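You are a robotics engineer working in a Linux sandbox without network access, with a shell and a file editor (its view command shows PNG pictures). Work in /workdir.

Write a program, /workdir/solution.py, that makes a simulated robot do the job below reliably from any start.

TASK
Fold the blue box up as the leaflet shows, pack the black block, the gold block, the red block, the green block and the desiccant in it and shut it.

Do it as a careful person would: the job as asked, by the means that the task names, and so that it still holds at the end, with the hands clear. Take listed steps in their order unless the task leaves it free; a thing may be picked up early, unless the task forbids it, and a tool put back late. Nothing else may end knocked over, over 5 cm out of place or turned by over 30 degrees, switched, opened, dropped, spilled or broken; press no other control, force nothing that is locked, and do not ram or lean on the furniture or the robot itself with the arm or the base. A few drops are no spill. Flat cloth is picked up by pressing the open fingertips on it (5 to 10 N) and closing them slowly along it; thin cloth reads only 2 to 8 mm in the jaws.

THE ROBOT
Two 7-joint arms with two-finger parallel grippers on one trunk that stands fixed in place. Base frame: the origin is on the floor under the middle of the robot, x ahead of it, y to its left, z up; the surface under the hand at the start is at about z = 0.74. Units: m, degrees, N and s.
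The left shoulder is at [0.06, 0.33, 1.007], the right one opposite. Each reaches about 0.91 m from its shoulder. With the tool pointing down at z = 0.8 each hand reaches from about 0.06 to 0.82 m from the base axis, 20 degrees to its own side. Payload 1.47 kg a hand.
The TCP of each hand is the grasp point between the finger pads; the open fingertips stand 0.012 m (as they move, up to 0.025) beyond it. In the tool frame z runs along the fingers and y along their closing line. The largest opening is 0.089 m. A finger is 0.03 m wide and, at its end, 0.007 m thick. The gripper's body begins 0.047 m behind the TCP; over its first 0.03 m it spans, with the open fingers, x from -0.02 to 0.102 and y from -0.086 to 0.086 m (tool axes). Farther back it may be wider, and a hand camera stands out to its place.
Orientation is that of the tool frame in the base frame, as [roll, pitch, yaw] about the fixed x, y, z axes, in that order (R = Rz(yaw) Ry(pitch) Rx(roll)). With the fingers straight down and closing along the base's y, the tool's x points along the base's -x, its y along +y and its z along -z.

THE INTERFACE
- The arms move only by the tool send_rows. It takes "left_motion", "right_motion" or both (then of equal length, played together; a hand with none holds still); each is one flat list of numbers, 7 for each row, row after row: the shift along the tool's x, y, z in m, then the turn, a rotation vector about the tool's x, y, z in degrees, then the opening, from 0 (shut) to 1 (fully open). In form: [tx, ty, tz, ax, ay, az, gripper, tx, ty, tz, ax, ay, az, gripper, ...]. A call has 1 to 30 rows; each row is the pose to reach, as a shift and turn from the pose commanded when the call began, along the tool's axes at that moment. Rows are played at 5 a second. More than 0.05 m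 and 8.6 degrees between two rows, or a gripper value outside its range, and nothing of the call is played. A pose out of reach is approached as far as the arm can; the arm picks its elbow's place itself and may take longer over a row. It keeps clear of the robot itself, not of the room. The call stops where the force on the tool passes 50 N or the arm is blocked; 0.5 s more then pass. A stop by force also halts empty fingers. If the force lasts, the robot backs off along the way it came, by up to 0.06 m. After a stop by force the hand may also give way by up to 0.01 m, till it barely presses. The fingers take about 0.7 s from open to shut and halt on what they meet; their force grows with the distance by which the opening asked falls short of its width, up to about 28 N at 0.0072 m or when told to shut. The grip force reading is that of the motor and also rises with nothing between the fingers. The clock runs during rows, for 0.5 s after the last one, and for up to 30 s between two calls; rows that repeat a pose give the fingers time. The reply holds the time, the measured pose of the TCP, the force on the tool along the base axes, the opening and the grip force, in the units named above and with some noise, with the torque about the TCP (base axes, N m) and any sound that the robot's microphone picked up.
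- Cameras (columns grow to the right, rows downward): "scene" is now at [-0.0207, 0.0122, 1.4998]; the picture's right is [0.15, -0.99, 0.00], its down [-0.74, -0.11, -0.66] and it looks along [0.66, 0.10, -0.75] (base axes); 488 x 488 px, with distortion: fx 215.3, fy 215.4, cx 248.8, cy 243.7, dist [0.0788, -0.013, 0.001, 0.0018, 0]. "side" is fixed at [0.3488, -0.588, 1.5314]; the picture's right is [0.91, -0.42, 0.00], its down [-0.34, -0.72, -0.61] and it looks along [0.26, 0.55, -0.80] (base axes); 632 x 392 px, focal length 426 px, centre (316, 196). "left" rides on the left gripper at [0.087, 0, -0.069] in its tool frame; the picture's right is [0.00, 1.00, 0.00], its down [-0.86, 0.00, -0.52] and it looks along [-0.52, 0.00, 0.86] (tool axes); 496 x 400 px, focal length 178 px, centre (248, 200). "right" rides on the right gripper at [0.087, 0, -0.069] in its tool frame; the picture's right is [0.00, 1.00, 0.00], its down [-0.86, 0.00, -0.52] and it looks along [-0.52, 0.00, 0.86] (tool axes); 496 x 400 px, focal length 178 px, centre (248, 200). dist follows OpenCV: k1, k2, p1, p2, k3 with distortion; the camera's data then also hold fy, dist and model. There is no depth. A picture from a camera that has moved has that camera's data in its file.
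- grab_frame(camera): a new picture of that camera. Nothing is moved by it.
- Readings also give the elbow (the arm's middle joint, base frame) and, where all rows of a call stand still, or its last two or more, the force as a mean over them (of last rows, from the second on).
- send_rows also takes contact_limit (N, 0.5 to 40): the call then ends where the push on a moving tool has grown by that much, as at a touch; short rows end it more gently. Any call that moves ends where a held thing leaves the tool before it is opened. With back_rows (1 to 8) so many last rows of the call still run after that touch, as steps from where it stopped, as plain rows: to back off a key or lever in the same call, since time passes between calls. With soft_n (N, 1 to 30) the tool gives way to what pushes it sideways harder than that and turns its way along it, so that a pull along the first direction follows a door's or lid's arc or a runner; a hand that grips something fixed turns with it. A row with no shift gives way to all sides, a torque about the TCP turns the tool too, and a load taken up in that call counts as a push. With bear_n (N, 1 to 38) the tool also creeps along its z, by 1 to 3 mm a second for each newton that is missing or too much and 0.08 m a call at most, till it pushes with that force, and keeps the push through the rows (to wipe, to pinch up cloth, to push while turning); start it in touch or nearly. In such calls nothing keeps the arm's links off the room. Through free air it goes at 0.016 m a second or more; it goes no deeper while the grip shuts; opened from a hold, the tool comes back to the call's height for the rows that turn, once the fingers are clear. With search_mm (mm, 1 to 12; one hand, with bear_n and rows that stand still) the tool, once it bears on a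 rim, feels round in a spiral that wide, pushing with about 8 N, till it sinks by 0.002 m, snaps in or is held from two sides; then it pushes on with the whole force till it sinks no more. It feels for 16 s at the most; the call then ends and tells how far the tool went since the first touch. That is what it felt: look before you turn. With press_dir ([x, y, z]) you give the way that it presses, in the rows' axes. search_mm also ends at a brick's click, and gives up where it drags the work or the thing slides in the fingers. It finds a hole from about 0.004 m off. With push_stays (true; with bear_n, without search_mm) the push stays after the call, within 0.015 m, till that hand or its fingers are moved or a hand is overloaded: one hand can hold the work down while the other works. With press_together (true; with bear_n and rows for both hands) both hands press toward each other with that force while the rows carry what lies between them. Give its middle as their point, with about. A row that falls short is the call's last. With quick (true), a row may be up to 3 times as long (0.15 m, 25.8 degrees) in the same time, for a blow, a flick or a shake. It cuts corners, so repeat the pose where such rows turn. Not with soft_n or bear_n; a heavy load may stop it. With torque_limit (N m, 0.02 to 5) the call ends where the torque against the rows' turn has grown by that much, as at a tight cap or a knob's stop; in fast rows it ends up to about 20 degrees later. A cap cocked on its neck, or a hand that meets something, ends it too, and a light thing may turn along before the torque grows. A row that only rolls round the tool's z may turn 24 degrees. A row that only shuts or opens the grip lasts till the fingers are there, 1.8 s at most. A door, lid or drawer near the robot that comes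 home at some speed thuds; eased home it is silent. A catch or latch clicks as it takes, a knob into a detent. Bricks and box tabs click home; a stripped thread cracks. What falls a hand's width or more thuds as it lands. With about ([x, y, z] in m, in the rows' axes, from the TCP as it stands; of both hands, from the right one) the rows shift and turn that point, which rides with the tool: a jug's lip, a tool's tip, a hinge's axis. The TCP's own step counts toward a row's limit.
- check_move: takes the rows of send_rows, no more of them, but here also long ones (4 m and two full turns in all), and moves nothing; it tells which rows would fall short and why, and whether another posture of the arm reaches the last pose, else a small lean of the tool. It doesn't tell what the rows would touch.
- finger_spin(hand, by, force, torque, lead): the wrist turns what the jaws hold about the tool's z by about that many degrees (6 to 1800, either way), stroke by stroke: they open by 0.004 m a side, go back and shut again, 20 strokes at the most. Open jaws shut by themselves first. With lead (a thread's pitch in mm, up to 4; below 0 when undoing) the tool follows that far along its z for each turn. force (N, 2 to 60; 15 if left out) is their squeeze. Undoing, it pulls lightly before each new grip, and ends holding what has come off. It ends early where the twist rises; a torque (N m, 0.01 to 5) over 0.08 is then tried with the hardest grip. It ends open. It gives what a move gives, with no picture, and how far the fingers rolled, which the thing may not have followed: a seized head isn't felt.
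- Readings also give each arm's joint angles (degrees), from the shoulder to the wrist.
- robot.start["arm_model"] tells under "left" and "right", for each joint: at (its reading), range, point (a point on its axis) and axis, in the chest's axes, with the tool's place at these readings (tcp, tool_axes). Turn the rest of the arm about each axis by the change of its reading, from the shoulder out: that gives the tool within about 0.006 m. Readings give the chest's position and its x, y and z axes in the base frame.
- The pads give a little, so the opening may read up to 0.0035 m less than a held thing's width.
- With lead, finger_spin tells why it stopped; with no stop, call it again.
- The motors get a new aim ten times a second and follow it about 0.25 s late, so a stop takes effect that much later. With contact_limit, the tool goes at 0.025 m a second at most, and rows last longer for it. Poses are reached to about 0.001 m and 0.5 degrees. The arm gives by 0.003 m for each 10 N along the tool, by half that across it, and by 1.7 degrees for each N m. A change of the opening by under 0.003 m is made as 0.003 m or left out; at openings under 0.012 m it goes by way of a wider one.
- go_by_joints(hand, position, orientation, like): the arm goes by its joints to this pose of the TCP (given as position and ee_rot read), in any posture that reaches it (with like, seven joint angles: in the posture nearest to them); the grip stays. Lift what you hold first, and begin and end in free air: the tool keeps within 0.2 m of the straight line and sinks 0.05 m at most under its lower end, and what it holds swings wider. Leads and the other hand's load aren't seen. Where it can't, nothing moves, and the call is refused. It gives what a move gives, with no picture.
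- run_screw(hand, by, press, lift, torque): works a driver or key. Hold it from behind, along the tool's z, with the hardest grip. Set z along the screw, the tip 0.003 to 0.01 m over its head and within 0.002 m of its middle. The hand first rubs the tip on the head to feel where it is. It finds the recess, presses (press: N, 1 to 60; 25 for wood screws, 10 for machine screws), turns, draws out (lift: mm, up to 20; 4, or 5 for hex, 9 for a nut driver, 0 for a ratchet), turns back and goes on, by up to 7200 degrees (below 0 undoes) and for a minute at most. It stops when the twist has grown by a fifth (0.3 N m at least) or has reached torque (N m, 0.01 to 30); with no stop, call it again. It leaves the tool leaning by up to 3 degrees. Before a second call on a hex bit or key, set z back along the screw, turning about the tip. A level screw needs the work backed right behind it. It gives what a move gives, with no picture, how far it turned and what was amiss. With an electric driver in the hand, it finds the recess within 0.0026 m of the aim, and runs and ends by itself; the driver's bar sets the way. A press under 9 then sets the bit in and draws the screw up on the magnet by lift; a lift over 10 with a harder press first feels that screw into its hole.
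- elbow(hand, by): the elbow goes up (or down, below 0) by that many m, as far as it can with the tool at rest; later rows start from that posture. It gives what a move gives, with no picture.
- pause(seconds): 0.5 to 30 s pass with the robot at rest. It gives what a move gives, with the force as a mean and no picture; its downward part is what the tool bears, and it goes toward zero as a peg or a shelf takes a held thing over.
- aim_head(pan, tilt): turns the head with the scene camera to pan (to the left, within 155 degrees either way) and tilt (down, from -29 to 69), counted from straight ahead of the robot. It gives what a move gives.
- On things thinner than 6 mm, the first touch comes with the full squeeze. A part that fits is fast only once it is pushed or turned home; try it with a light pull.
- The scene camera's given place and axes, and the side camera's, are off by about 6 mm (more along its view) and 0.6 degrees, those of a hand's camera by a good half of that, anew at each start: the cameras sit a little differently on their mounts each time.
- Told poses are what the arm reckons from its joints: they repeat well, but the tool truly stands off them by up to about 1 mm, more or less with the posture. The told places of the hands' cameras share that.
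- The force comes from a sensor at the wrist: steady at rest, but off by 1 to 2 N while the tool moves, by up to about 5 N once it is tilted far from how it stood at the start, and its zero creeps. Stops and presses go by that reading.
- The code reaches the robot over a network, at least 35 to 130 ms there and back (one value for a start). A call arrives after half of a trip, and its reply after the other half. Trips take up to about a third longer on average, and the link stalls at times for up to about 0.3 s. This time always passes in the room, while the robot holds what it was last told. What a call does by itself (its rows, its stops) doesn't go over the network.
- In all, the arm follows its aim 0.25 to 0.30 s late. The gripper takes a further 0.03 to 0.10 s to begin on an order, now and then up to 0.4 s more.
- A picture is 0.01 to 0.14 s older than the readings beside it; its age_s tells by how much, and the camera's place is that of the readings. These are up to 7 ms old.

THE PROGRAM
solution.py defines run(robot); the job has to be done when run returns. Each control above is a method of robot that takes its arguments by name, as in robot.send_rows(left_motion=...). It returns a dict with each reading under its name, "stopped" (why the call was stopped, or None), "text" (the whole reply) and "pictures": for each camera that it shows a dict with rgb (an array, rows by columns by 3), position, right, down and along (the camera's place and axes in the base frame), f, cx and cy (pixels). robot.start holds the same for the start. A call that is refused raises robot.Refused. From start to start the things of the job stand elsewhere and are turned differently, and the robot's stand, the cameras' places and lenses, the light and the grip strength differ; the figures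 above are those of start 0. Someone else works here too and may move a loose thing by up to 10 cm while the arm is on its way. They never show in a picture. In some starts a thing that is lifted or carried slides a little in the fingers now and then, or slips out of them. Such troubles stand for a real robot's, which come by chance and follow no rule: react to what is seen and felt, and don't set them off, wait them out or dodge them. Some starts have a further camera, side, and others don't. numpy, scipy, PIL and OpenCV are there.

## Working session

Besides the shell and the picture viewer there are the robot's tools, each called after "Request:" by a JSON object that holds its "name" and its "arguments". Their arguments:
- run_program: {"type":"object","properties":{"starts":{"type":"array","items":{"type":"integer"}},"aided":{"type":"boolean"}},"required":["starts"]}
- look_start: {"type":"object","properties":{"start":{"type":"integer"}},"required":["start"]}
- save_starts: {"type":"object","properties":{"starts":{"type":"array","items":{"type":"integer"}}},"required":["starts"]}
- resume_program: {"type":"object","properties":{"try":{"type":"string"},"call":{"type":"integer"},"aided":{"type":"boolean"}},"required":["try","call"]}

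Start 0 reads:
time: 0.0
left_position: [0.5607, 0.221, 0.9863]
left_ee_rot: [-180.0, 0.0, 180.0]
left_ft_force: [0.0, 0.0, 0.0]
left_moment: [0.0, 0.0, 0.0]
left_width: 0.0889
left_gripper_force: 0.1
left_joint angles: [123.1, -38.5, -91.3, 102.3, -39.2, 79.6, -140.2]
left_elbow: [0.204, 0.455, 1.236]
right_position: [0.4245, -0.1871, 1.0298]
right_ee_rot: [-180.0, 0.1, 180.0]
right_ft_force: [0.0, 0.0, 0.0]
right_moment: [0.0, 0.0, 0.0]
right_width: 0.0889
right_gripper_force: 0.2
right_joint angles: [81.2, -28.5, -49.0, 123.1, -21.7, 77.3, -139.1]
right_elbow: [0.0829, -0.4439, 1.2811]
chest position: [-0.0001, 0.0001, 1.0071]
chest axes: [[1.0, 0.0004, 0.0], [-0.0004, 1.0, 0.0], [0.0, 0.0, 1.0]]
head pan, tilt: [8.6, 48.5]
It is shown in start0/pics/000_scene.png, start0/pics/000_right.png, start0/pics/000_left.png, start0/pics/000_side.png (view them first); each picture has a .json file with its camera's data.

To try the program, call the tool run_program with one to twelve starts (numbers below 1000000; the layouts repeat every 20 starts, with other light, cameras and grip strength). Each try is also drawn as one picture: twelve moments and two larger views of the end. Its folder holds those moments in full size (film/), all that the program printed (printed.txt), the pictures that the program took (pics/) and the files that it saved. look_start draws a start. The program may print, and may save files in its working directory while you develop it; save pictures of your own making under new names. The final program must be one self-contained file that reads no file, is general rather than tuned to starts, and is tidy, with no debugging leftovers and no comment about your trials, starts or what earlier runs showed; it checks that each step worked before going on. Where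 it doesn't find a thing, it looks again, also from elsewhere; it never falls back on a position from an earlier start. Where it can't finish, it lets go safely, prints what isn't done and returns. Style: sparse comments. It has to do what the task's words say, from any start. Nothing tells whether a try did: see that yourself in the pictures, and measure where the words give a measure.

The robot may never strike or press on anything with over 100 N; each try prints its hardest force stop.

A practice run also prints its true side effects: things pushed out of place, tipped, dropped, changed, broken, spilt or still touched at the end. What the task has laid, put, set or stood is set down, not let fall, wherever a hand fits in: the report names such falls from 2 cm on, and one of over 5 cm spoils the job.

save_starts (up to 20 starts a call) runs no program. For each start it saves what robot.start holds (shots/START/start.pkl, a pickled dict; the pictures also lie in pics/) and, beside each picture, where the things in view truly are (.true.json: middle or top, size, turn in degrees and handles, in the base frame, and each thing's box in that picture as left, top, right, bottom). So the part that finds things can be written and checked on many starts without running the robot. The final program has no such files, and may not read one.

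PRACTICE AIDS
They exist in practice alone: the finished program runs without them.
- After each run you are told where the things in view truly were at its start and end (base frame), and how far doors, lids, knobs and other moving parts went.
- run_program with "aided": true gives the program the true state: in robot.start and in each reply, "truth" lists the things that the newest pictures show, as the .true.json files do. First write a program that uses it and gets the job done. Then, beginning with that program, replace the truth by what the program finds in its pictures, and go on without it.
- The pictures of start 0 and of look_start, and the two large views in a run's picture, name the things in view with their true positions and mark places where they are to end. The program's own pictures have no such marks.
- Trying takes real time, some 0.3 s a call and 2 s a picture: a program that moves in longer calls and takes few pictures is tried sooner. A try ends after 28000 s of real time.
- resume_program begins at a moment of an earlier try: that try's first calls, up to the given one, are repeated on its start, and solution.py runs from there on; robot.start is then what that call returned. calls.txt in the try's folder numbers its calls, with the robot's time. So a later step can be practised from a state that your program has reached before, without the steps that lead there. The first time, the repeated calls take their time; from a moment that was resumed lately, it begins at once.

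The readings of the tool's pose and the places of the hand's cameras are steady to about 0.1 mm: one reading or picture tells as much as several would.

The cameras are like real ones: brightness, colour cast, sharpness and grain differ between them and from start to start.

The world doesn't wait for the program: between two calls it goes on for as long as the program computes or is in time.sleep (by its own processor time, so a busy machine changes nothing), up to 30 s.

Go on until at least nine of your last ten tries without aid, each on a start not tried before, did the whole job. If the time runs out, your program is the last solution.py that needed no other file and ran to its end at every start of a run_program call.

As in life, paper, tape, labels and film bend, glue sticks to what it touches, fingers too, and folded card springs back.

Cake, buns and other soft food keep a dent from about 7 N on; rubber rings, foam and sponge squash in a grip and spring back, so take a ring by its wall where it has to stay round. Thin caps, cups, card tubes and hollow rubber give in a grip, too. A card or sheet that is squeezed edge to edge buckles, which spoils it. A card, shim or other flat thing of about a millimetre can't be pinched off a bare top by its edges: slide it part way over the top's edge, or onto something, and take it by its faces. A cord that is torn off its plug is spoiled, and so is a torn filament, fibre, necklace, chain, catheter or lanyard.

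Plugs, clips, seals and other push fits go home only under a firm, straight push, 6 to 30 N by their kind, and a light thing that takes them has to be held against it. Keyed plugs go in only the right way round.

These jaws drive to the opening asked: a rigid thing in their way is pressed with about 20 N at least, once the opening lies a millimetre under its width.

```bash
cd /workdir; ls -laR . | head -50; nproc; free -g; python3 -c "import cv2, scipy, numpy; print(cv2.__version__, scipy.__version__, numpy.__version__)"; for f in start0/pics/*.json; do echo $f; cat $f; echo; done
```

```text
.:
total 16
drwxr-xr-x  4 agent agent 4096 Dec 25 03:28 .
drwxr-xr-x 22 root  root  4096 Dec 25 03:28 ..
drwxr-xr-x  2 agent agent 4096 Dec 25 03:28 pics
drwxr-xr-x  3 agent agent 4096 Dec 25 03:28 start0

./pics:
total 8
drwxr-xr-x 2 agent agent 4096 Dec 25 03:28 .
drwxr-xr-x 4 agent agent 4096 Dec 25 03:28 ..

./start0:
total 12
drwxr-xr-x 3 agent agent 4096 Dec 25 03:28 .
drwxr-xr-x 4 agent agent 4096 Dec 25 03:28 ..
drwxr-xr-x 2 agent agent 4096 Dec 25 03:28 pics

./start0/pics:
total 1368
drwxr-xr-x 2 agent agent   4096 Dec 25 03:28 .
drwxr-xr-x 3 agent agent   4096 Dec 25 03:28 ..
-rw-r--r-- 1 agent agent    194 Jan  1  1970 000_left.json
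-rw-r--r-- 1 agent agent 337891 Jan  1  1970 000_left.png
-rw-r--r-- 1 agent agent    197 Jan  1  1970 000_right.json
-rw-r--r-- 1 agent agent 316264 Jan  1  1970 000_right.png
-rw-r--r-- 1 agent agent    274 Jan  1  1970 000_scene.json
-rw-r--r-- 1 agent agent 360255 Jan  1  1970 000_scene.png
-rw-r--r-- 1 agent agent    197 Jan  1  1970 000_side.json
-rw-r--r-- 1 agent agent 352981 Jan  1  1970 000_side.png
2
               total        used        free      shared  buff/cache   available
Mem:               3           0           3           0           0           3
Swap:              0           0           0
4.12.0 1.16.1 2.3.5
start0/pics/000_left.json
{"position": [0.4738, 0.2202, 1.0559], "right": [0.0006, 1.0, -0.0014], "down": [0.856, 0.0002, 0.5169], "along": [0.5169, -0.0014, -0.856], "f": 177.9, "cx": 248.0, "cy": 200.0, "age_s": 0.026}
start0/pics/000_right.json
{"position": [0.3362, -0.1868, 1.0993], "right": [0.0007, 1.0, -0.0006], "down": [0.8548, -0.0003, 0.5189], "along": [0.5189, -0.001, -0.8548], "f": 177.9, "cx": 248.0, "cy": 200.0, "age_s": 0.027}
start0/pics/000_scene.json
{"position": [-0.0207, 0.0122, 1.4998], "right": [0.1491, -0.9888, 0.0], "down": [-0.7403, -0.1116, -0.663], "along": [0.6556, 0.0988, -0.7486], "f": 215.3, "cx": 248.8, "cy": 243.7, "fy": 215.4, "dist": [0.0788, -0.013, 0.001, 0.0018, 0], "model": "radial", "age_s": 0.049}
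start0/pics/000_side.json
{"position": [0.3488, -0.588, 1.5314], "right": [0.906, -0.4233, 0.0], "down": [-0.3367, -0.7208, -0.6059], "along": [0.2564, 0.5489, -0.7955], "f": 426.1, "cx": 316.0, "cy": 196.0, "age_s": 0.027}
```

View /workdir/start0/pics/000_scene.png

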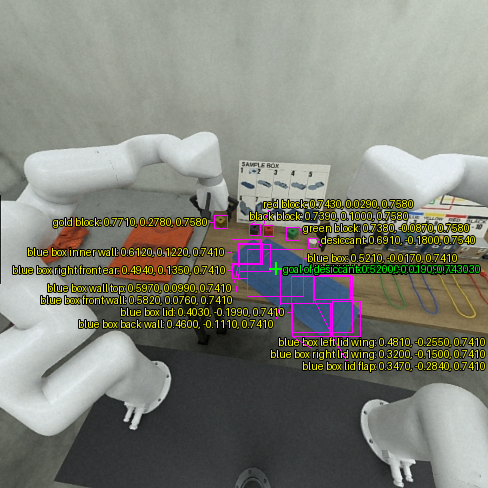

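View /workdir/start0/pics/000_right.png

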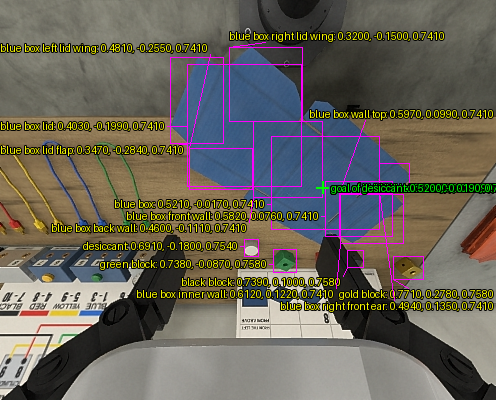

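View /workdir/start0/pics/000_left.png

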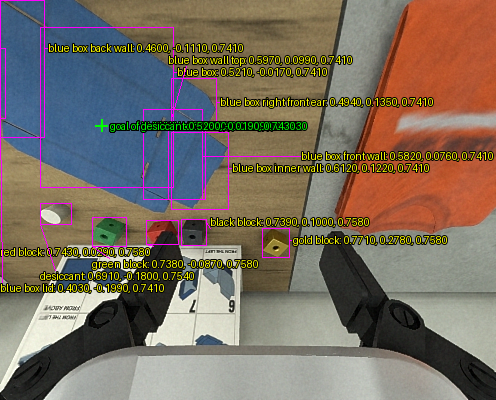

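View /workdir/start0/pics/000_side.png

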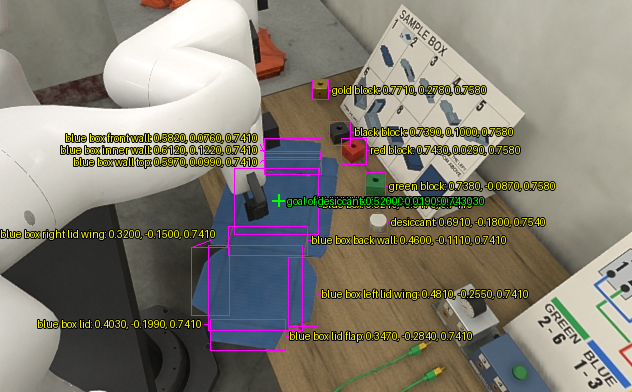

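Request:
{"name": "save_starts", "arguments": {"starts": [0,1,2,3,4,5,6,7,8,9,10,11,12,13,14,15,16,17,18,19]}}

```text
shots/0: start.pkl, pics/000_scene.true.json, pics/000_right.true.json, pics/000_left.true.json, pics/000_side.true.json
shots/1: start.pkl, pics/000_scene.true.json, pics/000_right.true.json, pics/000_left.true.json, pics/000_side.true.json
shots/2: start.pkl, pics/000_scene.true.json, pics/000_right.true.json, pics/000_left.true.json, pics/000_side.true.json
shots/3: start.pkl, pics/000_scene.true.json, pics/000_right.true.json, pics/000_left.true.json, pics/000_side.true.json
shots/4: start.pkl, pics/000_scene.true.json, pics/000_right.true.json, pics/000_left.true.json, pics/000_side.true.json
shots/5: start.pkl, pics/000_scene.true.json, pics/000_right.true.json, pics/000_left.true.json, pics/000_side.true.json
shots/6: start.pkl, pics/000_scene.true.json, pics/000_right.true.json, pics/000_left.true.json, pics/000_side.true.json
shots/7: start.pkl, pics/000_scene.true.json, pics/000_right.true.json, pics/000_left.true.json, pics/000_side.true.json
shots/8: start.pkl, pics/000_scene.true.json, pics/000_right.true.json, pics/000_left.true.json, pics/000_side.true.json
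shots/9: start.pkl, pics/000_scene.true.json, pics/000_right.true.json, pics/000_left.true.json, pics/000_side.true.json
shots/10: start.pkl, pics/000_scene.true.json, pics/000_right.true.json, pics/000_left.true.json, pics/000_side.true.json
shots/11: start.pkl, pics/000_scene.true.json, pics/000_right.true.json, pics/000_left.true.json, pics/000_side.true.json
shots/12: start.pkl, pics/000_scene.true.json, pics/000_right.true.json, pics/000_left.true.json, pics/000_side.true.json
shots/13: start.pkl, pics/000_scene.true.json, pics/000_right.true.json, pics/000_left.true.json, pics/000_side.true.json
shots/14: start.pkl, pics/000_scene.true.json, pics/000_right.true.json, pics/000_left.true.json, pics/000_side.true.json
shots/15: start.pkl, pics/000_scene.true.json, pics/000_right.true.json, pics/000_left.true.json, pics/000_side.true.json
shots/16: start.pkl, pics/000_scene.true.json, pics/000_right.true.json, pics/000_left.true.json, pics/000_side.true.json
shots/17: start.pkl, pics/000_scene.true.json, pics/000_right.true.json, pics/000_left.true.json, pics/000_side.true.json
shots/18: start.pkl, pics/000_scene.true.json, pics/000_right.true.json, pics/000_left.true.json, pics/000_side.true.json
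shots/19: start.pkl, pics/000_scene.true.json, pics/000_right.true.json, pics/000_left.true.json, pics/000_side.true.json
```

```bash
cd /workdir; ls shots/0 shots/0/pics; cat shots/0/pics/000_scene.true.json; echo; python3 -c "
import pickle
s=pickle.load(open('shots/0/start.pkl','rb'))
for k,v in s.items():
    if k=='pictures':
        for c,p in v.items(): print(c,{a:(b if a!='rgb' else b.shape) for a,b in p.items()})
    else: print(k,':',v)
"
```

```text
shots/0:
pics
start.pkl

shots/0/pics:
000_left.json
000_left.png
000_left.true.json
000_right.json
000_right.png
000_right.true.json
000_scene.json
000_scene.png
000_scene.true.json
000_side.json
000_side.png
000_side.true.json
{"time_s": 0.0, "things": [{"name": "blue box", "centre": [0.521, -0.017, 0.741], "size": [0.163, 0.173, 0.003], "yaw": 147.0, "tilt": 0, "foot_top_z": [0.74, 0.743], "box": [247, 249, 303, 296]}, {"name": "black block", "centre": [0.739, 0.1, 0.758], "size": [0.042, 0.042, 0.036], "yaw": -96.0, "tilt": 0, "foot_top_z": [0.74, 0.776], "box": [249, 224, 260, 235]}, {"name": "blue box inside", "top": [0.52, -0.019, 0.743], "size": [0.136, 0.136], "yaw": 147.0}, {"name": "gold block", "centre": [0.771, 0.278, 0.758], "size": [0.042, 0.042, 0.036], "yaw": -31.0, "tilt": 0, "foot_top_z": [0.74, 0.776], "box": [214, 215, 227, 228]}, {"name": "red block", "centre": [0.743, 0.029, 0.758], "size": [0.042, 0.042, 0.036], "yaw": -79.0, "tilt": 0, "foot_top_z": [0.74, 0.776], "box": [263, 225, 273, 236]}, {"name": "green block", "centre": [0.738, -0.087, 0.758], "size": [0.042, 0.042, 0.036], "yaw": -122.0, "tilt": 0, "foot_top_z": [0.74, 0.776], "box": [286, 227, 299, 240]}, {"name": "desiccant", "centre": [0.691, -0.18, 0.754], "size": [0.036, 0.036, 0.028], "yaw": 65.0, "tilt": 0, "foot_top_z": [0.74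, 0.768], "box": [308, 238, 317, 248]}, {"name": "blue box right front ear", "centre": [0.494, 0.135, 0.741], "handles": [[0.51, 0.151, 0.741]], "moves": "turns", "axis": [0.84, -0.55, 0.0], "pivot": [0.477, 0.111, 0.741], "now": -0.0, "shut_open": [90.0, 0.0], "box": [232, 264, 247, 278]}, {"name": "blue box inner wall", "centre": [0.612, 0.122, 0.741], "handles": [[0.621, 0.136, 0.741]], "moves": "turns", "axis": [0.84, -0.55, 0.0], "pivot": [0.599, 0.102, 0.741], "now": -0.0, "shut_open": [90.0, 0.0], "box": [231, 239, 260, 263]}, {"name": "blue box wall top", "centre": [0.597, 0.099, 0.741], "moves": "turns", "axis": [0.84, -0.55, 0.0], "pivot": [0.595, 0.096, 0.741], "now": -0.0, "shut_open": [90.0, 0.0], "box": [238, 243, 262, 264]}, {"name": "blue box front wall", "centre": [0.582, 0.076, 0.741], "moves": "turns", "axis": [0.84, -0.55, 0.0], "pivot": [0.568, 0.055, 0.741], "now": -0.0, "shut_open": [90.0, 0.0], "box": [239, 244, 270, 271]}, {"name": "blue box lid", "centre": [0.403, -0.199, 0.741], "moves": "turns", "axis": [-0.84, 0.55, 0.0], "pivot": [0.447, -0.131, 0.741], "now": -0.0, "shut_open": [90.0, 0.0], "box": [291, 276, 352, 332]}, {"name": "blue box back wall", "centre": [0.46, -0.111, 0.741], "moves": "turns", "axis": [-0.84, 0.55, 0.0], "pivot": [0.474, -0.09, 0.741], "now": -0.0, "shut_open": [90.0, 0.0], "box": [280, 269, 313, 303]}, {"name": "blue box left lid wing", "centre": [0.481, -0.255, 0.741], "handles": [[0.487, -0.272, 0.741]], "moves": "turns", "axis": [-0.55, -0.84, 0.0], "pivot": [0.467, -0.242, 0.741], "now": 0.0, "shut_open": [90.0, 0.0], "box": [314, 275, 350, 299]}, {"name": "blue box right lid wing", "centre": [0.32, -0.15, 0.741], "handles": [[0.303, -0.152, 0.741]], "moves": "turns", "axis": [0.55, 0.84, 0.0], "pivot": [0.338,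 -0.158, 0.741], "now": 0.0, "shut_open": [90.0, 0.0], "box": [292, 303, 330, 336]}, {"name": "blue box lid flap", "centre": [0.347, -0.284, 0.741], "handles": [[0.34, -0.295, 0.741]], "moves": "turns", "axis": [-0.84, 0.55, 0.0], "pivot": [0.358, -0.268, 0.741], "now": 0.0, "shut_open": [90.0, 0.0], "box": [332, 301, 360, 336]}]}
stopped : None
text : time: 0.0
left_position: [0.5607, 0.221, 0.9863]
left_ee_rot: [-180.0, 0.0, 180.0]
left_ft_force: [0.0, 0.0, 0.0]
left_moment: [0.0, 0.0, 0.0]
left_width: 0.0889
left_gripper_force: 0.1
left_joint angles: [123.1, -38.5, -91.3, 102.3, -39.2, 79.6, -140.2]
left_elbow: [0.204, 0.455, 1.236]
right_position: [0.4245, -0.1871, 1.0298]
right_ee_rot: [-180.0, 0.1, 180.0]
right_ft_force: [0.0, 0.0, 0.0]
right_moment: [0.0, 0.0, 0.0]
right_width: 0.0889
right_gripper_force: 0.2
right_joint angles: [81.2, -28.5, -49.0, 123.1, -21.7, 77.3, -139.1]
right_elbow: [0.0829, -0.4439, 1.2811]
chest position: [-0.0001, 0.0001, 1.0071]
chest axes: [[1.0, 0.0004, 0.0], [-0.0004, 1.0, 0.0], [0.0, 0.0, 1.0]]
head pan, tilt: [8.6, 48.5]
time : 0.0
left_position : [0.5607, 0.221, 0.9863]
left_ee_rot : [-180.0, 0.0, 180.0]
left_ft_force : [0.0, 0.0, 0.0]
left_moment : [0.0, 0.0, 0.0]
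left_width : 0.0889
left_gripper_force : 0.1
left_joint angles : [123.1, -38.5, -91.3, 102.3, -39.2, 79.6, -140.2]
left_elbow : [0.204, 0.455, 1.236]
right_position : [0.4245, -0.1871, 1.0298]
right_ee_rot : [-180.0, 0.1, 180.0]
right_ft_force : [0.0, 0.0, 0.0]
right_moment : [0.0, 0.0, 0.0]
right_width : 0.0889
right_gripper_force : 0.2
right_joint angles : [81.2, -28.5, -49.0, 123.1, -21.7, 77.3, -139.1]
right_elbow : [0.0829, -0.4439, 1.2811]
chest position : [-0.0001, 0.0001, 1.0071]
chest axes : [[1.0, 0.0004, 0.0], [-0.0004, 1.0, 0.0], [0.0, 0.0, 1.0]]
head pan, tilt : [8.6, 48.5]
scene {'position': array([-0.0207,  0.0122,  1.4998]), 'right': array([ 0.1491, -0.9888,  0.    ]), 'down': array([-0.7403, -0.1116, -0.663 ]), 'along': array([ 0.6556,  0.0988, -0.7486]), 'f': 215.3, 'cx': 248.8, 'cy': 243.7, 'fy': 215.4, 'dist': array([ 0.0788, -0.013 ,  0.001 ,  0.0018,  0.    ]), 'model': 'radial', 'age_s': 0.049, 'rgb': (488, 488, 3)}
right {'position': array([ 0.3362, -0.1868,  1.0993]), 'right': array([ 7.e-04,  1.e+00, -6.e-04]), 'down': array([ 8.548e-01, -3.000e-04,  5.189e-01]), 'along': array([ 0.5189, -0.001 , -0.8548]), 'f': 177.9, 'cx': 248.0, 'cy': 200.0, 'age_s': 0.027, 'rgb': (400, 496, 3)}
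left {'position': array([0.4738, 0.2202, 1.0559]), 'right': array([ 6.0e-04,  1.0e+00, -1.4e-03]), 'down': array([8.560e-01, 2.000e-04, 5.169e-01]), 'along': array([ 0.5169, -0.0014, -0.856 ]), 'f': 177.9, 'cx': 248.0, 'cy': 200.0, 'age_s': 0.026, 'rgb': (400, 496, 3)}
side {'position': array([ 0.3488, -0.588 ,  1.5314]), 'right': array([ 0.906 , -0.4233,  0.    ]), 'down': array([-0.3367, -0.7208, -0.6059]), 'along': array([ 0.2564,  0.5489, -0.7955]), 'f': 426.1, 'cx': 316.0, 'cy': 196.0, 'age_s': 0.027, 'rgb': (392, 632, 3)}
arm_model : {'left': {'at': [123.13, -38.45, -91.3, 102.26, -39.16, 79.62, -140.17], 'range': [[-175.0, 175.0], [-116.0, 118.0], [-175.0, 175.0], [-3.0, 181.0], [-175.0, 175.0], [-95.0, 178.0], [-175.0, 175.0]], 'point': [[0.06, 0.33, 0.0], [0.06, 0.33, 0.0], [0.1596, 0.4826, 0.2294], [0.2041, 0.4547, 0.2287], [0.5025, 0.2696, 0.2261], [0.5025, 0.2696, 0.2261], [0.5608, 0.2209, 0.1291]], 'axis': [[0.0, 0.0, -1.0], [0.8374, -0.5466, 0.0], [-0.3399, -0.5208, -0.7831], [0.4089, 0.668, -0.6217], [-0.7554, 0.63, 0.1801], [0.6404, 0.7681, -0.0007], [0.0004, 0.0006, 1.0]], 'slides': [False, False, False, False, False, False, False], 'tcp': [0.5608, 0.2208, -0.0207], 'tool_axes': [[-1.0, -0.0002, 0.0004], [-0.0002, 1.0, -0.0006], [-0.0004, -0.0006, -1.0]]}, 'right': {'at': [81.24, -28.48, -49.04, 123.13, -21.74, 77.26, -139.14], 'range': [[-175.0, 175.0], [-116.0, 118.0], [-175.0, 175.0], [-3.0, 181.0], [-175.0, 175.0], [-95.0, 178.0], [-175.0, 175.0]], 'point': [[0.06, -0.33, 0.0], [0.06, -0.33, 0.0], [0.0387, -0.4681, 0.2575], [0.0825, -0.4442, 0.2739], [0.366, -0.237, 0.2694], [0.366, -0.237, 0.2694], [0.4237, -0.1873, 0.1725]], 'axis': [[0.0, 0.0, 1.0], [-0.9883, 0.1523, 0.0], [-0.0726, -0.4713, 0.879], [-0.5468, 0.7558, 0.3602], [0.7382, 0.6382, -0.2186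], [-0.6542, 0.7563, -0.0014], [0.0024, 0.0002, -1.0]], 'slides': [False, False, False, False, False, False, False], 'tcp': [0.424, -0.1872, 0.0227], 'tool_axes': [[-1.0, 0.0, -0.0024], [0.0, 1.0, 0.0002], [0.0024, 0.0002, -1.0]]}}
```

```bash
cd /workdir; mkdir -p v; python3 -c "
import pickle,cv2,numpy as np
ims=[]
for i in range(20):
    s=pickle.load(open(f'shots/{i}/start.pkl','rb'))
    im=s['pictures']['scene']['rgb'][100:400,80:420]
    im=cv2.cvtColor(im,cv2.COLOR_RGB2BGR).copy()
    cv2.putText(im,str(i),(5,20),0,0.7,(0,0,255),2)
    ims.append(im)
g=np.vstack([np.hstack(ims[r*5:r*5+5]) for r in range(4)])
cv2.imwrite('v/all.png',g)
s=pickle.load(open(f'shots/0/start.pkl','rb'))
im=s['pictures']['side']['rgb'][:250,320:560]
cv2.imwrite('v/a.png',cv2.resize(im[:,:,::-1],None,fx=4,fy=4,interpolation=cv2.INTER_CUBIC))
"
```

```text
(no output)
```

View /workdir/v/all.png

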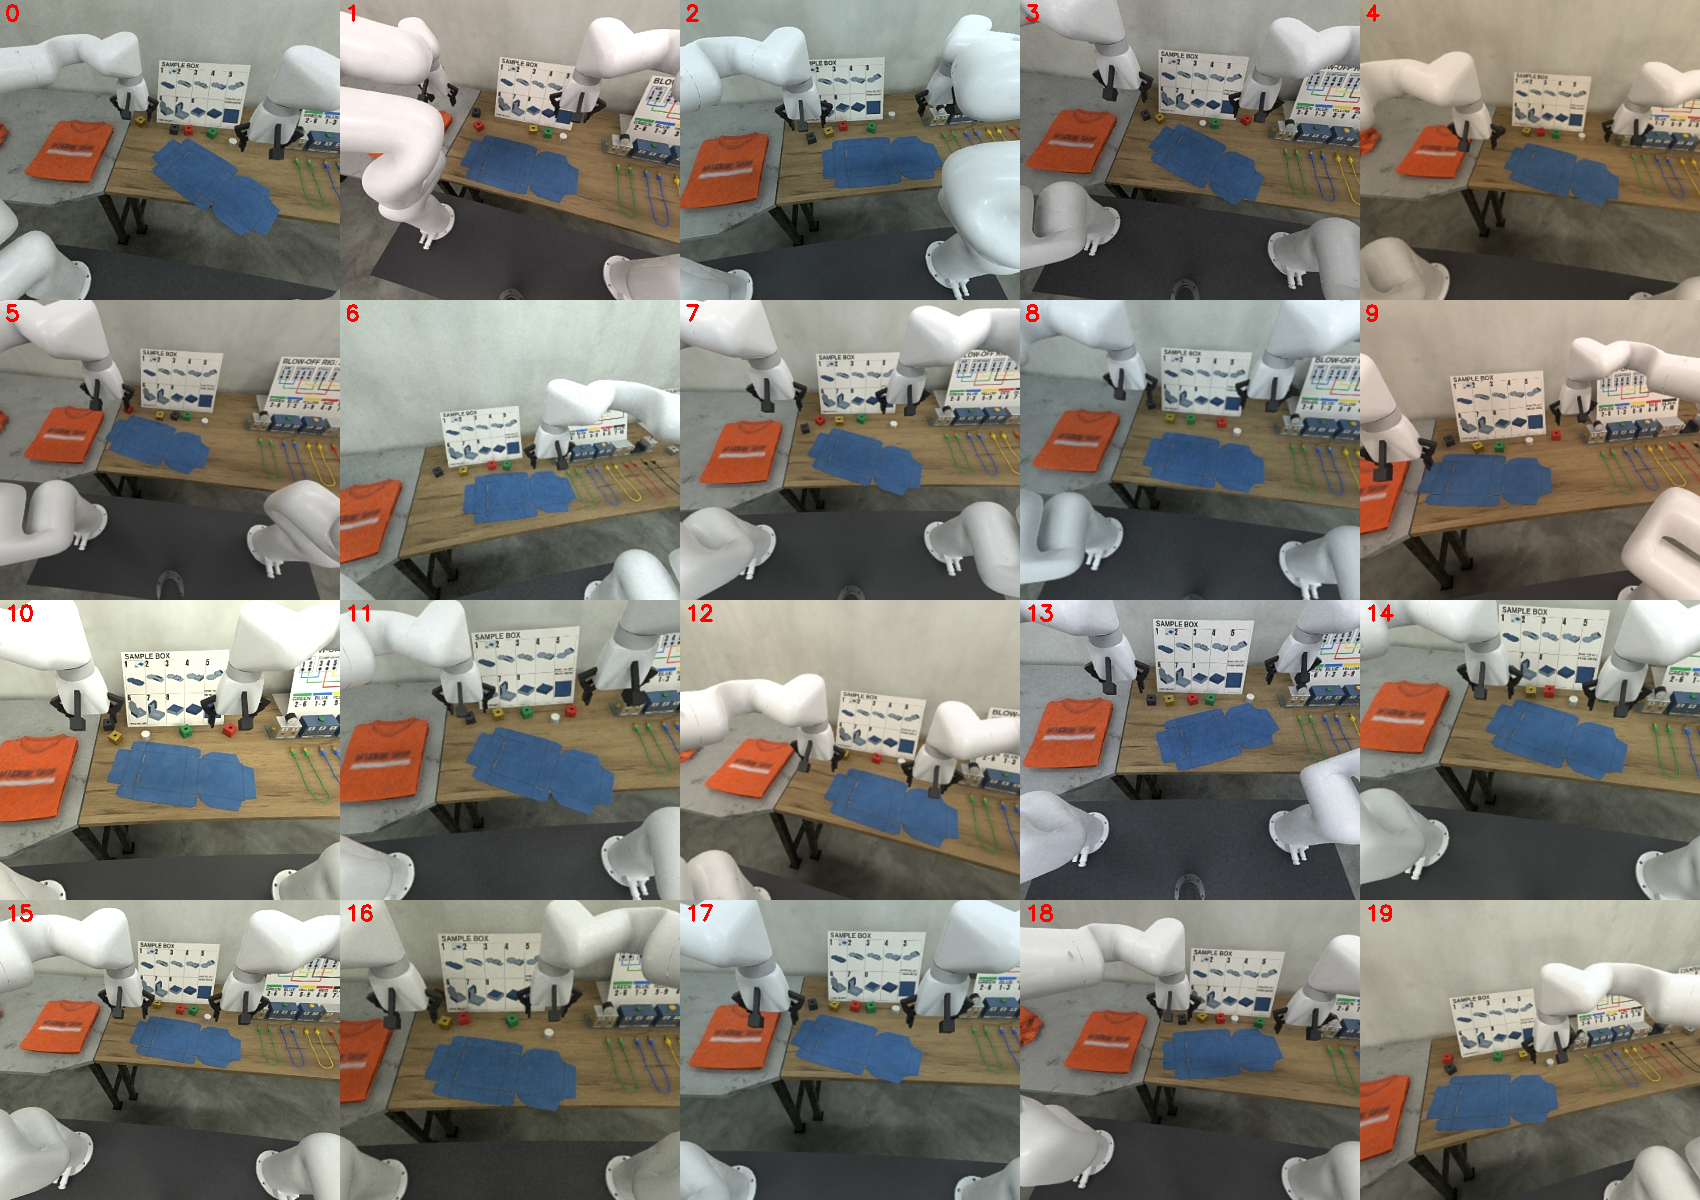

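View /workdir/v/a.png

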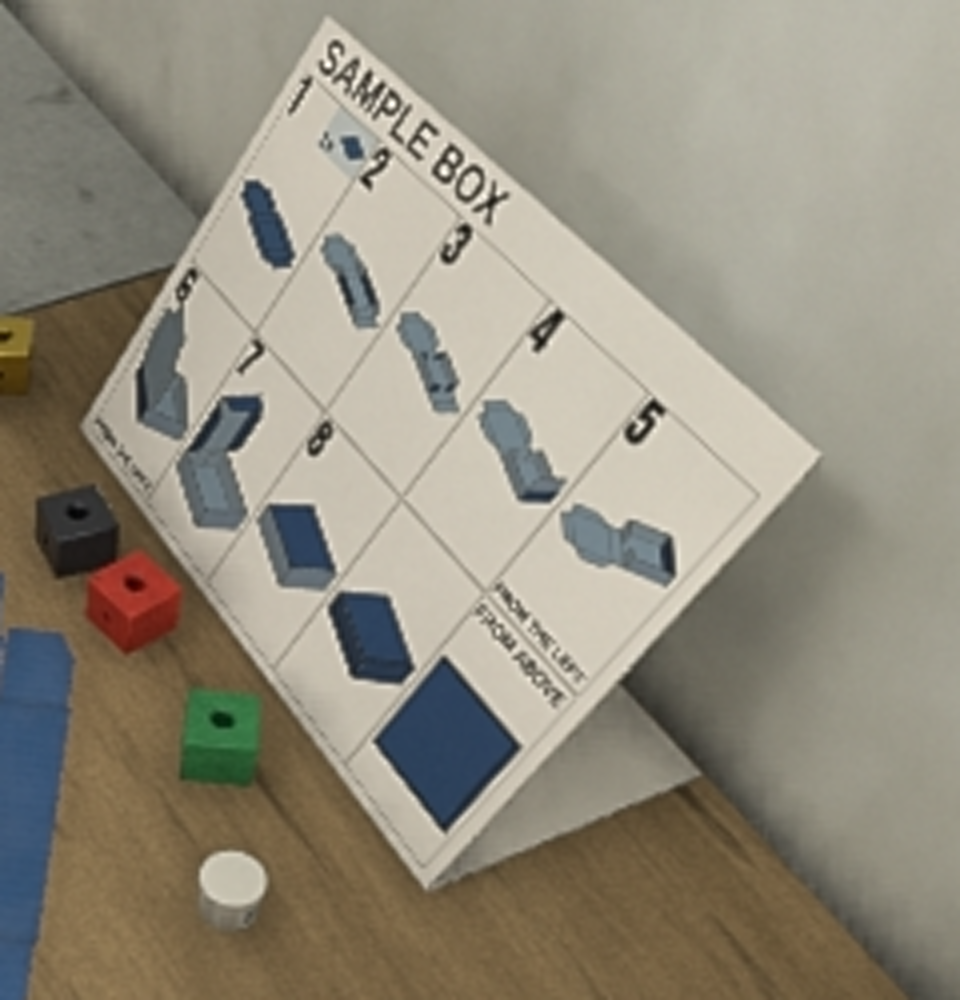

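```bash
cd /workdir; python3 -c "
import json,glob,pickle,numpy as np
names=set()
for i in range(20):
    T={}
    for f in glob.glob(f'shots/{i}/pics/*.true.json'):
        for t in json.load(open(f))['things']: T[t['name']]=t
    names|=set(T)
    s=pickle.load(open(f'shots/{i}/start.pkl','rb'))
    b=T['blue box']
    print(i,b['centre'],b['size'],b['yaw'],T['blue box inside']['size'],[ (n[:3],T[n]['centre'][:2],T[n]['size'][0],T[n]['size'][2]) for n in ['black block','gold block','red block','green block','desiccant'] if n in T], list(s['pictures']))
print(names)
for i in [0,1,2,6,9,13]:
    T={}
    for f in glob.glob(f'shots/{i}/pics/*.true.json'):
        for t in json.load(open(f))['things']: T[t['name']]=t
    b=T['blue box']; a=np.radians(b['yaw']); R=np.array([[np.cos(a),-np.sin(a),0],[np.sin(a),np.cos(a),0],[0,0,1]]); c=np.array(T['blue box inside']['top']); c[2]=0.74
    print(i)
    for n,t in sorted(T.items()):
        if 'pivot' in t:
            print('  ',n,'c',np.round(R.T@(t['centre']-c)*1000),'piv',np.round(R.T@(t['pivot']-c)*1000),'ax',np.round(R.T@t['axis'],1),'h',[np.round(R.T@(h-c)*1000) for h in t.get('handles',[])],t['shut_open'])
"
```

```text
0 [0.521, -0.017, 0.741] [0.163, 0.173, 0.003] 147.0 [0.136, 0.136] [('bla', [0.739, 0.1], 0.042, 0.036), ('gol', [0.771, 0.278], 0.042, 0.036), ('red', [0.743, 0.029], 0.042, 0.036), ('gre', [0.738, -0.087], 0.042, 0.036), ('des', [0.691, -0.18], 0.036, 0.028)] ['scene', 'right', 'left', 'side']
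1 [0.372, 0.158, 0.741] [0.163, 0.173, 0.003] 178.0 [0.136, 0.136] [('bla', [0.627, 0.39], 0.042, 0.036), ('gol', [0.587, 0.058], 0.042, 0.036), ('red', [0.538, 0.341], 0.042, 0.036), ('gre', [0.584, -0.019], 0.042, 0.036), ('des', [0.578, -0.096], 0.036, 0.028)] ['scene', 'right', 'left', 'side']
2 [0.479, -0.141, 0.741] [0.163, 0.173, 0.003] 179.0 [0.136, 0.136] [('bla', [0.626, 0.098], 0.042, 0.036), ('gol', [0.653, 0.012], 0.042, 0.036), ('red', [0.689, -0.064], 0.042, 0.036), ('gre', [0.659, -0.206], 0.042, 0.036), ('des', [0.738, -0.33], 0.036, 0.028)] ['scene', 'right', 'left', 'side']
3 [0.41, 0.049, 0.741] [0.163, 0.173, 0.003] 157.0 [0.136, 0.136] [('bla', [0.599, 0.31], 0.042, 0.036), ('gol', [0.586, 0.229], 0.042, 0.036), ('red', [0.638, -0.222], 0.042, 0.036), ('gre', [0.593, -0.06], 0.042, 0.036), ('des', [0.583, 0.004], 0.036, 0.028)] ['scene', 'right', 'left', 'side']
4 [0.564, -0.011, 0.741] [0.163, 0.173, 0.003] 167.0 [0.136, 0.136] [('bla', [0.782, 0.258], 0.042, 0.036), ('gol', [0.787, 0.107], 0.042, 0.036), ('red', [0.795, 0.027], 0.042, 0.036), ('gre', [0.787, -0.062], 0.042, 0.036), ('des', [0.786, -0.203], 0.036, 0.028)] ['scene', 'right', 'left', 'side']
5 [0.476, 0.2, 0.741] [0.163, 0.173, 0.003] 166.0 [0.136, 0.136] [('bla', [0.64, 0.052], 0.042, 0.036), ('gol', [0.628, 0.136], 0.042, 0.036), ('red', [0.659, 0.326], 0.042, 0.036), ('gre', [0.644, -0.015], 0.042, 0.036), ('des', [0.615, -0.115], 0.036, 0.028)] ['scene', 'right', 'left', 'side']
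6 [0.506, -0.086, 0.741] [0.163, 0.173, 0.003] 176.0 [0.136, 0.136] [('bla', [0.696, 0.237], 0.042, 0.036), ('gol', [0.676, 0.106], 0.042, 0.036), ('red', [0.69, -0.049], 0.042, 0.036), ('gre', [0.673, -0.13], 0.042, 0.036), ('des', [0.663, -0.277], 0.036, 0.028)] ['scene', 'right', 'left', 'side']
7 [0.43, -0.003, 0.741] [0.163, 0.173, 0.003] 159.0 [0.136, 0.136] [('bla', [0.58, 0.226], 0.042, 0.036), ('gol', [0.632, 0.047], 0.042, 0.036), ('red', [0.635, 0.152], 0.042, 0.036), ('gre', [0.645, -0.073], 0.042, 0.036), ('des', [0.599, -0.242], 0.036, 0.028)] ['scene', 'right', 'left', 'side']
8 [0.415, 0.079, 0.741] [0.163, 0.173, 0.003] 176.0 [0.136, 0.136] [('bla', [0.72, 0.317], 0.042, 0.036), ('gol', [0.627, 0.192], 0.042, 0.036), ('red', [0.629, -0.072], 0.042, 0.036), ('gre', [0.634, 0.087], 0.042, 0.036), ('des', [0.578, -0.148], 0.036, 0.028)] ['scene', 'right', 'left', 'side']
9 [0.576, 0.147, 0.741] [0.163, 0.173, 0.003] 170.0 [0.136, 0.136] [('bla', [0.795, 0.248], 0.042, 0.036), ('gol', [0.733, 0.114], 0.042, 0.036), ('red', [0.762, -0.262], 0.042, 0.036), ('gre', [0.721, 0.015], 0.042, 0.036), ('des', [0.741, -0.127], 0.036, 0.028)] ['scene', 'right', 'left', 'side']
10 [0.46, 0.015, 0.741] [0.163, 0.173, 0.003] 169.0 [0.136, 0.136] [('bla', [0.695, 0.24], 0.042, 0.036), ('gol', [0.617, 0.202], 0.042, 0.036), ('red', [0.639, -0.275], 0.042, 0.036), ('gre', [0.642, -0.09], 0.042, 0.036), ('des', [0.627, 0.078], 0.036, 0.028)] ['scene', 'right', 'left', 'side']
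11 [0.411, -0.061, 0.741] [0.163, 0.173, 0.003] 156.0 [0.136, 0.136] [('bla', [0.625, 0.131], 0.042, 0.036), ('gol', [0.636, 0.009], 0.042, 0.036), ('red', [0.627, -0.303], 0.042, 0.036), ('gre', [0.637, -0.115], 0.042, 0.036), ('des', [0.596, -0.231], 0.036, 0.028)] ['scene', 'right', 'left', 'side']
12 [0.525, 0.058, 0.741] [0.163, 0.173, 0.003] 175.0 [0.136, 0.136] [('bla', [0.732, 0.325], 0.042, 0.036), ('gol', [0.73, 0.235], 0.042, 0.036), ('red', [0.747, 0.068], 0.042, 0.036), ('gre', [0.732, -0.123], 0.042, 0.036), ('des', [0.752, -0.053], 0.036, 0.028)] ['scene', 'right', 'left', 'side']
13 [0.434, -0.059, 0.741] [0.163, 0.173, 0.003] -164.0 [0.136, 0.136] [('bla', [0.633, 0.175], 0.042, 0.036), ('gol', [0.629, 0.089], 0.042, 0.036), ('red', [0.636, -0.021], 0.042, 0.036), ('gre', [0.633, -0.107], 0.042, 0.036), ('des', [0.642, -0.295], 0.036, 0.028)] ['scene', 'right', 'left', 'side']
14 [0.507, 0.053, 0.741] [0.163, 0.173, 0.003] 166.0 [0.136, 0.136] [('bla', [0.773, 0.323], 0.042, 0.036), ('gol', [0.696, 0.101], 0.042, 0.036), ('red', [0.708, 0.022], 0.042, 0.036), ('gre', [0.708, -0.211], 0.042, 0.036), ('des', [0.668, -0.081], 0.036, 0.028)] ['scene', 'right', 'left', 'side']
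15 [0.582, 0.046, 0.741] [0.163, 0.173, 0.003] 172.0 [0.136, 0.136] [('bla', [0.802, 0.33], 0.042, 0.036), ('gol', [0.803, 0.139], 0.042, 0.036), ('red', [0.771, 0.008], 0.042, 0.036), ('gre', [0.77, -0.065], 0.042, 0.036), ('des', [0.722, -0.139], 0.036, 0.028)] ['scene', 'right', 'left', 'side']
16 [0.417, 0.09, 0.741] [0.163, 0.173, 0.003] 170.0 [0.136, 0.136] [('bla', [0.786, 0.303], 0.042, 0.036), ('gol', [0.619, 0.245], 0.042, 0.036), ('red', [0.644, 0.173], 0.042, 0.036), ('gre', [0.628, -0.026], 0.042, 0.036), ('des', [0.558, -0.171], 0.036, 0.028)] ['scene', 'right', 'left', 'side']
17 [0.594, 0.075, 0.741] [0.163, 0.173, 0.003] 164.0 [0.136, 0.136] [('bla', [0.801, 0.211], 0.042, 0.036), ('gol', [0.792, 0.107], 0.042, 0.036), ('red', [0.793, 0.009], 0.042, 0.036), ('gre', [0.789, -0.062], 0.042, 0.036), ('des', [0.779, -0.177], 0.036, 0.028)] ['scene', 'right', 'left', 'side']
18 [0.497, -0.004, 0.741] [0.163, 0.173, 0.003] -168.0 [0.136, 0.136] [('bla', [0.67, 0.124], 0.042, 0.036), ('gol', [0.695, 0.024], 0.042, 0.036), ('red', [0.7, -0.067], 0.042, 0.036), ('gre', [0.693, -0.258], 0.042, 0.036), ('des', [0.703, -0.139], 0.036, 0.028)] ['scene', 'right', 'left', 'side']
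19 [0.526, 0.065, 0.741] [0.163, 0.173, 0.003] 168.0 [0.136, 0.136] [('bla', [0.716, 0.178], 0.042, 0.036), ('gol', [0.713, -0.179], 0.042, 0.036), ('red', [0.789, 0.192], 0.042, 0.036), ('gre', [0.74, -0.052], 0.042, 0.036), ('des', [0.632, -0.298], 0.036, 0.028)] ['scene', 'right', 'left', 'side']
{'blue box left front ear', 'blue box lid flap', 'blue box back wall', 'blue air plug', 'gold block', 'blue box left side', 'blue box wall top', 'blue box front wall', 'blue box inner wall', 'blue box', 'green air plug', 'blue box right back ear', 'blue box lid', 'green block', 'blue box inside', 'black block', 'blue box left lid wing', 'blue box right front ear', 'blue box left back ear', 'blue box right side', 'desiccant', 'green air line', 'red block', 'folded orange shirt', 'blue box right lid wing'}
0
   blue box back wall c [  0. 110.   1.] piv [-0. 85.  1.] ax [ 1. -0.  0.] h [] [90.0, 0.0]
   blue box front wall c [  -0. -113.    1.] piv [  0. -88.   1.] ax [-1.  0.  0.] h [] [90.0, 0.0]
   blue box inner wall c [  -0. -168.    1.] piv [  -0. -145.    1.] ax [-1.  0.  0.] h [array([  -0., -185.,    1.])] [90.0, 0.0]
   blue box left lid wing c [-96. 219.   1.] piv [-77. 216.   1.] ax [0. 1. 0.] h [array([-110.,  230.,    1.])] [90.0, 0.0]
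   blue box lid c [  0. 215.   1.] piv [  0. 134.   1.] ax [ 1. -0.  0.] h [] [90.0, 0.0]
   blue box lid flap c [  1. 316.   1.] piv [  0. 297.   1.] ax [ 1. -0.  0.] h [array([  1., 330.,   1.])] [90.0, 0.0]
   blue box right front ear c [ 106. -115.    1.] piv [107. -86.   1.] ax [-1.  0.  0.] h [array([ 101., -137.,    1.])] [90.0, 0.0]
   blue box right lid wing c [ 96. 219.   1.] piv [ 77. 216.   1.] ax [-0. -1.  0.] h [array([110., 230.,   1.])] [90.0, 0.0]
   blue box wall top c [  -0. -141.    1.] piv [  -0. -137.    1.] ax [-1.  0.  0.] h [] [90.0, 0.0]
1
   blue box front wall c [  -0. -113.    1.] piv [  0. -88.   1.] ax [-1. -0.  0.] h [] [90.0, 0.0]
   blue box inner wall c [  -0. -168.    1.] piv [   0. -144.    1.] ax [-1. -0.  0.] h [array([   0., -184.,    1.])] [90.0, 0.0]
   blue box left back ear c [-106.  109.    1.] piv [-107.   81.    1.] ax [1. 0. 0.] h [array([-97., 130.,   1.])] [90.0, 0.0]
   blue box left front ear c [-106. -114.    1.] piv [-107.  -85.    1.] ax [-1. -0.  0.] h [array([ -96., -136.,    1.])] [90.0, 0.0]
   blue box left lid wing c [-96. 219.   1.] piv [-78. 215.   1.] ax [-0.  1.  0.] h [array([-110.,  230.,    1.])] [90.0, 0.0]
   blue box lid c [ -1. 216.   1.] piv [  0. 134.   1.] ax [1. 0. 0.] h [] [90.0, 0.0]
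   blue box wall top c [  -0. -141.    1.] piv [  -0. -137.    1.] ax [-1. -0.  0.] h [] [90.0, 0.0]
2
   blue box back wall c [  0. 110.   1.] piv [-0. 85.  1.] ax [ 1. -0.  0.] h [] [90.0, 0.0]
   blue box front wall c [  -0. -113.    1.] piv [ -0. -88.   1.] ax [-1.  0.  0.] h [] [90.0, 0.0]
   blue box inner wall c [  -0. -168.    1.] piv [  -0. -144.    1.] ax [-1.  0.  0.] h [array([   0., -184.,    1.])] [90.0, 0.0]
   blue box left lid wing c [-96. 219.   1.] piv [-77. 216.   1.] ax [0. 1. 0.] h [array([-110.,  230.,    1.])] [90.0, 0.0]
   blue box lid c [  0. 216.   1.] piv [ -0. 134.   1.] ax [ 1. -0.  0.] h [] [90.0, 0.0]
   blue box lid flap c [  0. 317.   1.] piv [ -0. 297.   1.] ax [ 1. -0.  0.] h [array([  0., 330.,   1.])] [90.0, 0.0]
   blue box right front ear c [ 106. -114.    1.] piv [107. -85.   1.] ax [-1.  0.  0.] h [array([ 101., -137.,    1.])] [90.0, 0.0]
   blue box right lid wing c [ 96. 219.   1.] piv [ 77. 215.   1.] ax [-0. -1.  0.] h [array([110., 230.,   1.])] [90.0, 0.0]
   blue box wall top c [  -1. -141.    1.] piv [  -1. -137.    1.] ax [-1.  0.  0.] h [] [90.0, 0.0]
6
   blue box back wall c [ -1. 109.   1.] piv [-1. 85.  1.] ax [ 1. -0.  0.] h [] [90.0, 0.0]
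   blue box left back ear c [-107.  109.    1.] piv [-107.   81.    1.] ax [ 1. -0.  0.] h [array([-97., 130.,   1.])] [90.0, 0.0]
   blue box lid c [ -1. 215.   1.] piv [ -0. 134.   1.] ax [ 1. -0.  0.] h [] [90.0, 0.0]
   blue box lid flap c [ -1. 317.   1.] piv [ -1. 297.   1.] ax [ 1. -0.  0.] h [array([ -1., 330.,   1.])] [90.0, 0.0]
   blue box right back ear c [106. 110.   1.] piv [107.  82.   1.] ax [ 1. -0.  0.] h [array([101., 130.,   1.])] [90.0, 0.0]
   blue box right lid wing c [ 95. 219.   1.] piv [ 76. 216.   1.] ax [-0. -1.  0.] h [array([109., 230.,   1.])] [90.0, 0.0]
   blue box right side c [105.  -2.   1.] piv [81. -1.  1.] ax [-0. -1.  0.] h [] [90.0, 0.0]
9
   blue box left lid wing c [-95. 219.   1.] piv [-77. 216.   1.] ax [0. 1. 0.] h [array([-110.,  230.,    1.])] [90.0, 0.0]
   blue box lid c [  1. 215.   1.] piv [ -0. 134.   1.] ax [ 1. -0.  0.] h [] [90.0, 0.0]
   blue box lid flap c [  1. 317.   2.] piv [  1. 297.   1.] ax [ 1. -0.  0.] h [array([  1., 330.,   2.])] [90.0, 0.0]
   blue box right front ear c [ 105. -114.    1.] piv [107. -86.   1.] ax [-1.  0.  0.] h [array([ 101., -137.,    1.])] [90.0, 0.0]
   blue box right lid wing c [ 97. 218.   1.] piv [ 78. 216.   1.] ax [-0. -1.  0.] h [array([111., 230.,   1.])] [90.0, 0.0]
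   blue box right side c [106.  -3.   1.] piv [82. -2.  1.] ax [-0. -1.  0.] h [] [90.0, 0.0]
13
   blue box back wall c [ -1. 109.   1.] piv [-1. 84.  1.] ax [1. 0. 0.] h [] [90.0, 0.0]
   blue box inner wall c [   1. -169.    1.] piv [   0. -145.    1.] ax [-1. -0.  0.] h [array([   1., -184.,    1.])] [90.0, 0.0]
   blue box left back ear c [-106.  108.    1.] piv [-107.   81.    1.] ax [1. 0. 0.] h [array([-97., 129.,   1.])] [90.0, 0.0]
   blue box left lid wing c [-98. 218.   1.] piv [-79. 215.   1.] ax [-0.  1.  0.] h [array([-111.,  229.,    1.])] [90.0, 0.0]
   blue box lid c [ -2. 216.   1.] piv [ -1. 134.   1.] ax [1. 0. 0.] h [] [90.0, 0.0]
   blue box lid flap c [ -2. 317.   1.] piv [ -2. 297.   1.] ax [1. 0. 0.] h [array([ -2., 329.,   1.])] [90.0, 0.0]
   blue box right back ear c [105. 109.   1.] piv [106.  82.   1.] ax [1. 0. 0.] h [array([101., 130.,   1.])] [90.0, 0.0]
   blue box right lid wing c [ 95. 219.   1.] piv [ 75. 216.   1.] ax [ 0. -1.  0.] h [array([109., 230.,   1.])] [90.0, 0.0]
```

```bash
cd /workdir; cat > solution.py <<'EOF'
import numpy as np, cv2
from scipy.spatial.transform import Rotation as Rot

def R_of(rpy): return Rot.from_euler('xyz', rpy, degrees=True).as_matrix()

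class Arm:
    def __init__(s, robot, name):
        s.r, s.n = robot, name
        s.p = np.array(robot.start[name+'_position']); s.R = R_of(robot.start[name+'_ee_rot']); s.g = 1.0
    def go(s, p, R=None, g=None, **kw):
        R = s.R if R is None else R; g = s.g if g is None else g
        d = s.R.T @ (np.array(p)-s.p); w = Rot.from_matrix(s.R.T @ R).as_rotvec(degrees=True)
        n = int(max(2, np.ceil(np.linalg.norm(d)/0.04), np.ceil(np.linalg.norm(w)/8)))
        rows = []
        for i in range(1, n+1): rows += [*(d*i/n), *(w*i/n), g]
        o = s.r.send_rows(**{s.n+'_motion': [float(x) for x in rows]}, **kw)
        s.p, s.R, s.g = np.array(p, float), R, g
        print(o['text'])
        return o

def tool(yaw, pitch=0):
    return Rot.from_euler('z', yaw, degrees=True).as_matrix() @ Rot.from_euler('y', pitch, degrees=True).as_matrix() @ np.diag([-1., 1, -1])

def run(robot):
    L, Rr = Arm(robot, 'left'), Arm(robot, 'right')
    print(robot.start.get('truth'))
    Rr.go([0.4, -0.35, 1.0], tool(0))
    L.go([0.41, 0.05, 0.9], tool(0, 15))
    L.go([0.45, 0.12, 0.82], tool(0, 25))
    L.go([0.40, -0.1, 0.82], tool(0, 25))
    for y in (0.1, 0.0, -0.1):
        L.go([0.66, y, 0.88], tool(0, -10))
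    for y in (-0.1, 0.0, 0.1):
        L.go([0.66, y, 0.84], tool(0, 0))
    o = robot.grab_frame(camera='left')
    print(o.keys(), o['pictures'].keys())
EOF
```

```text
(no output)
```

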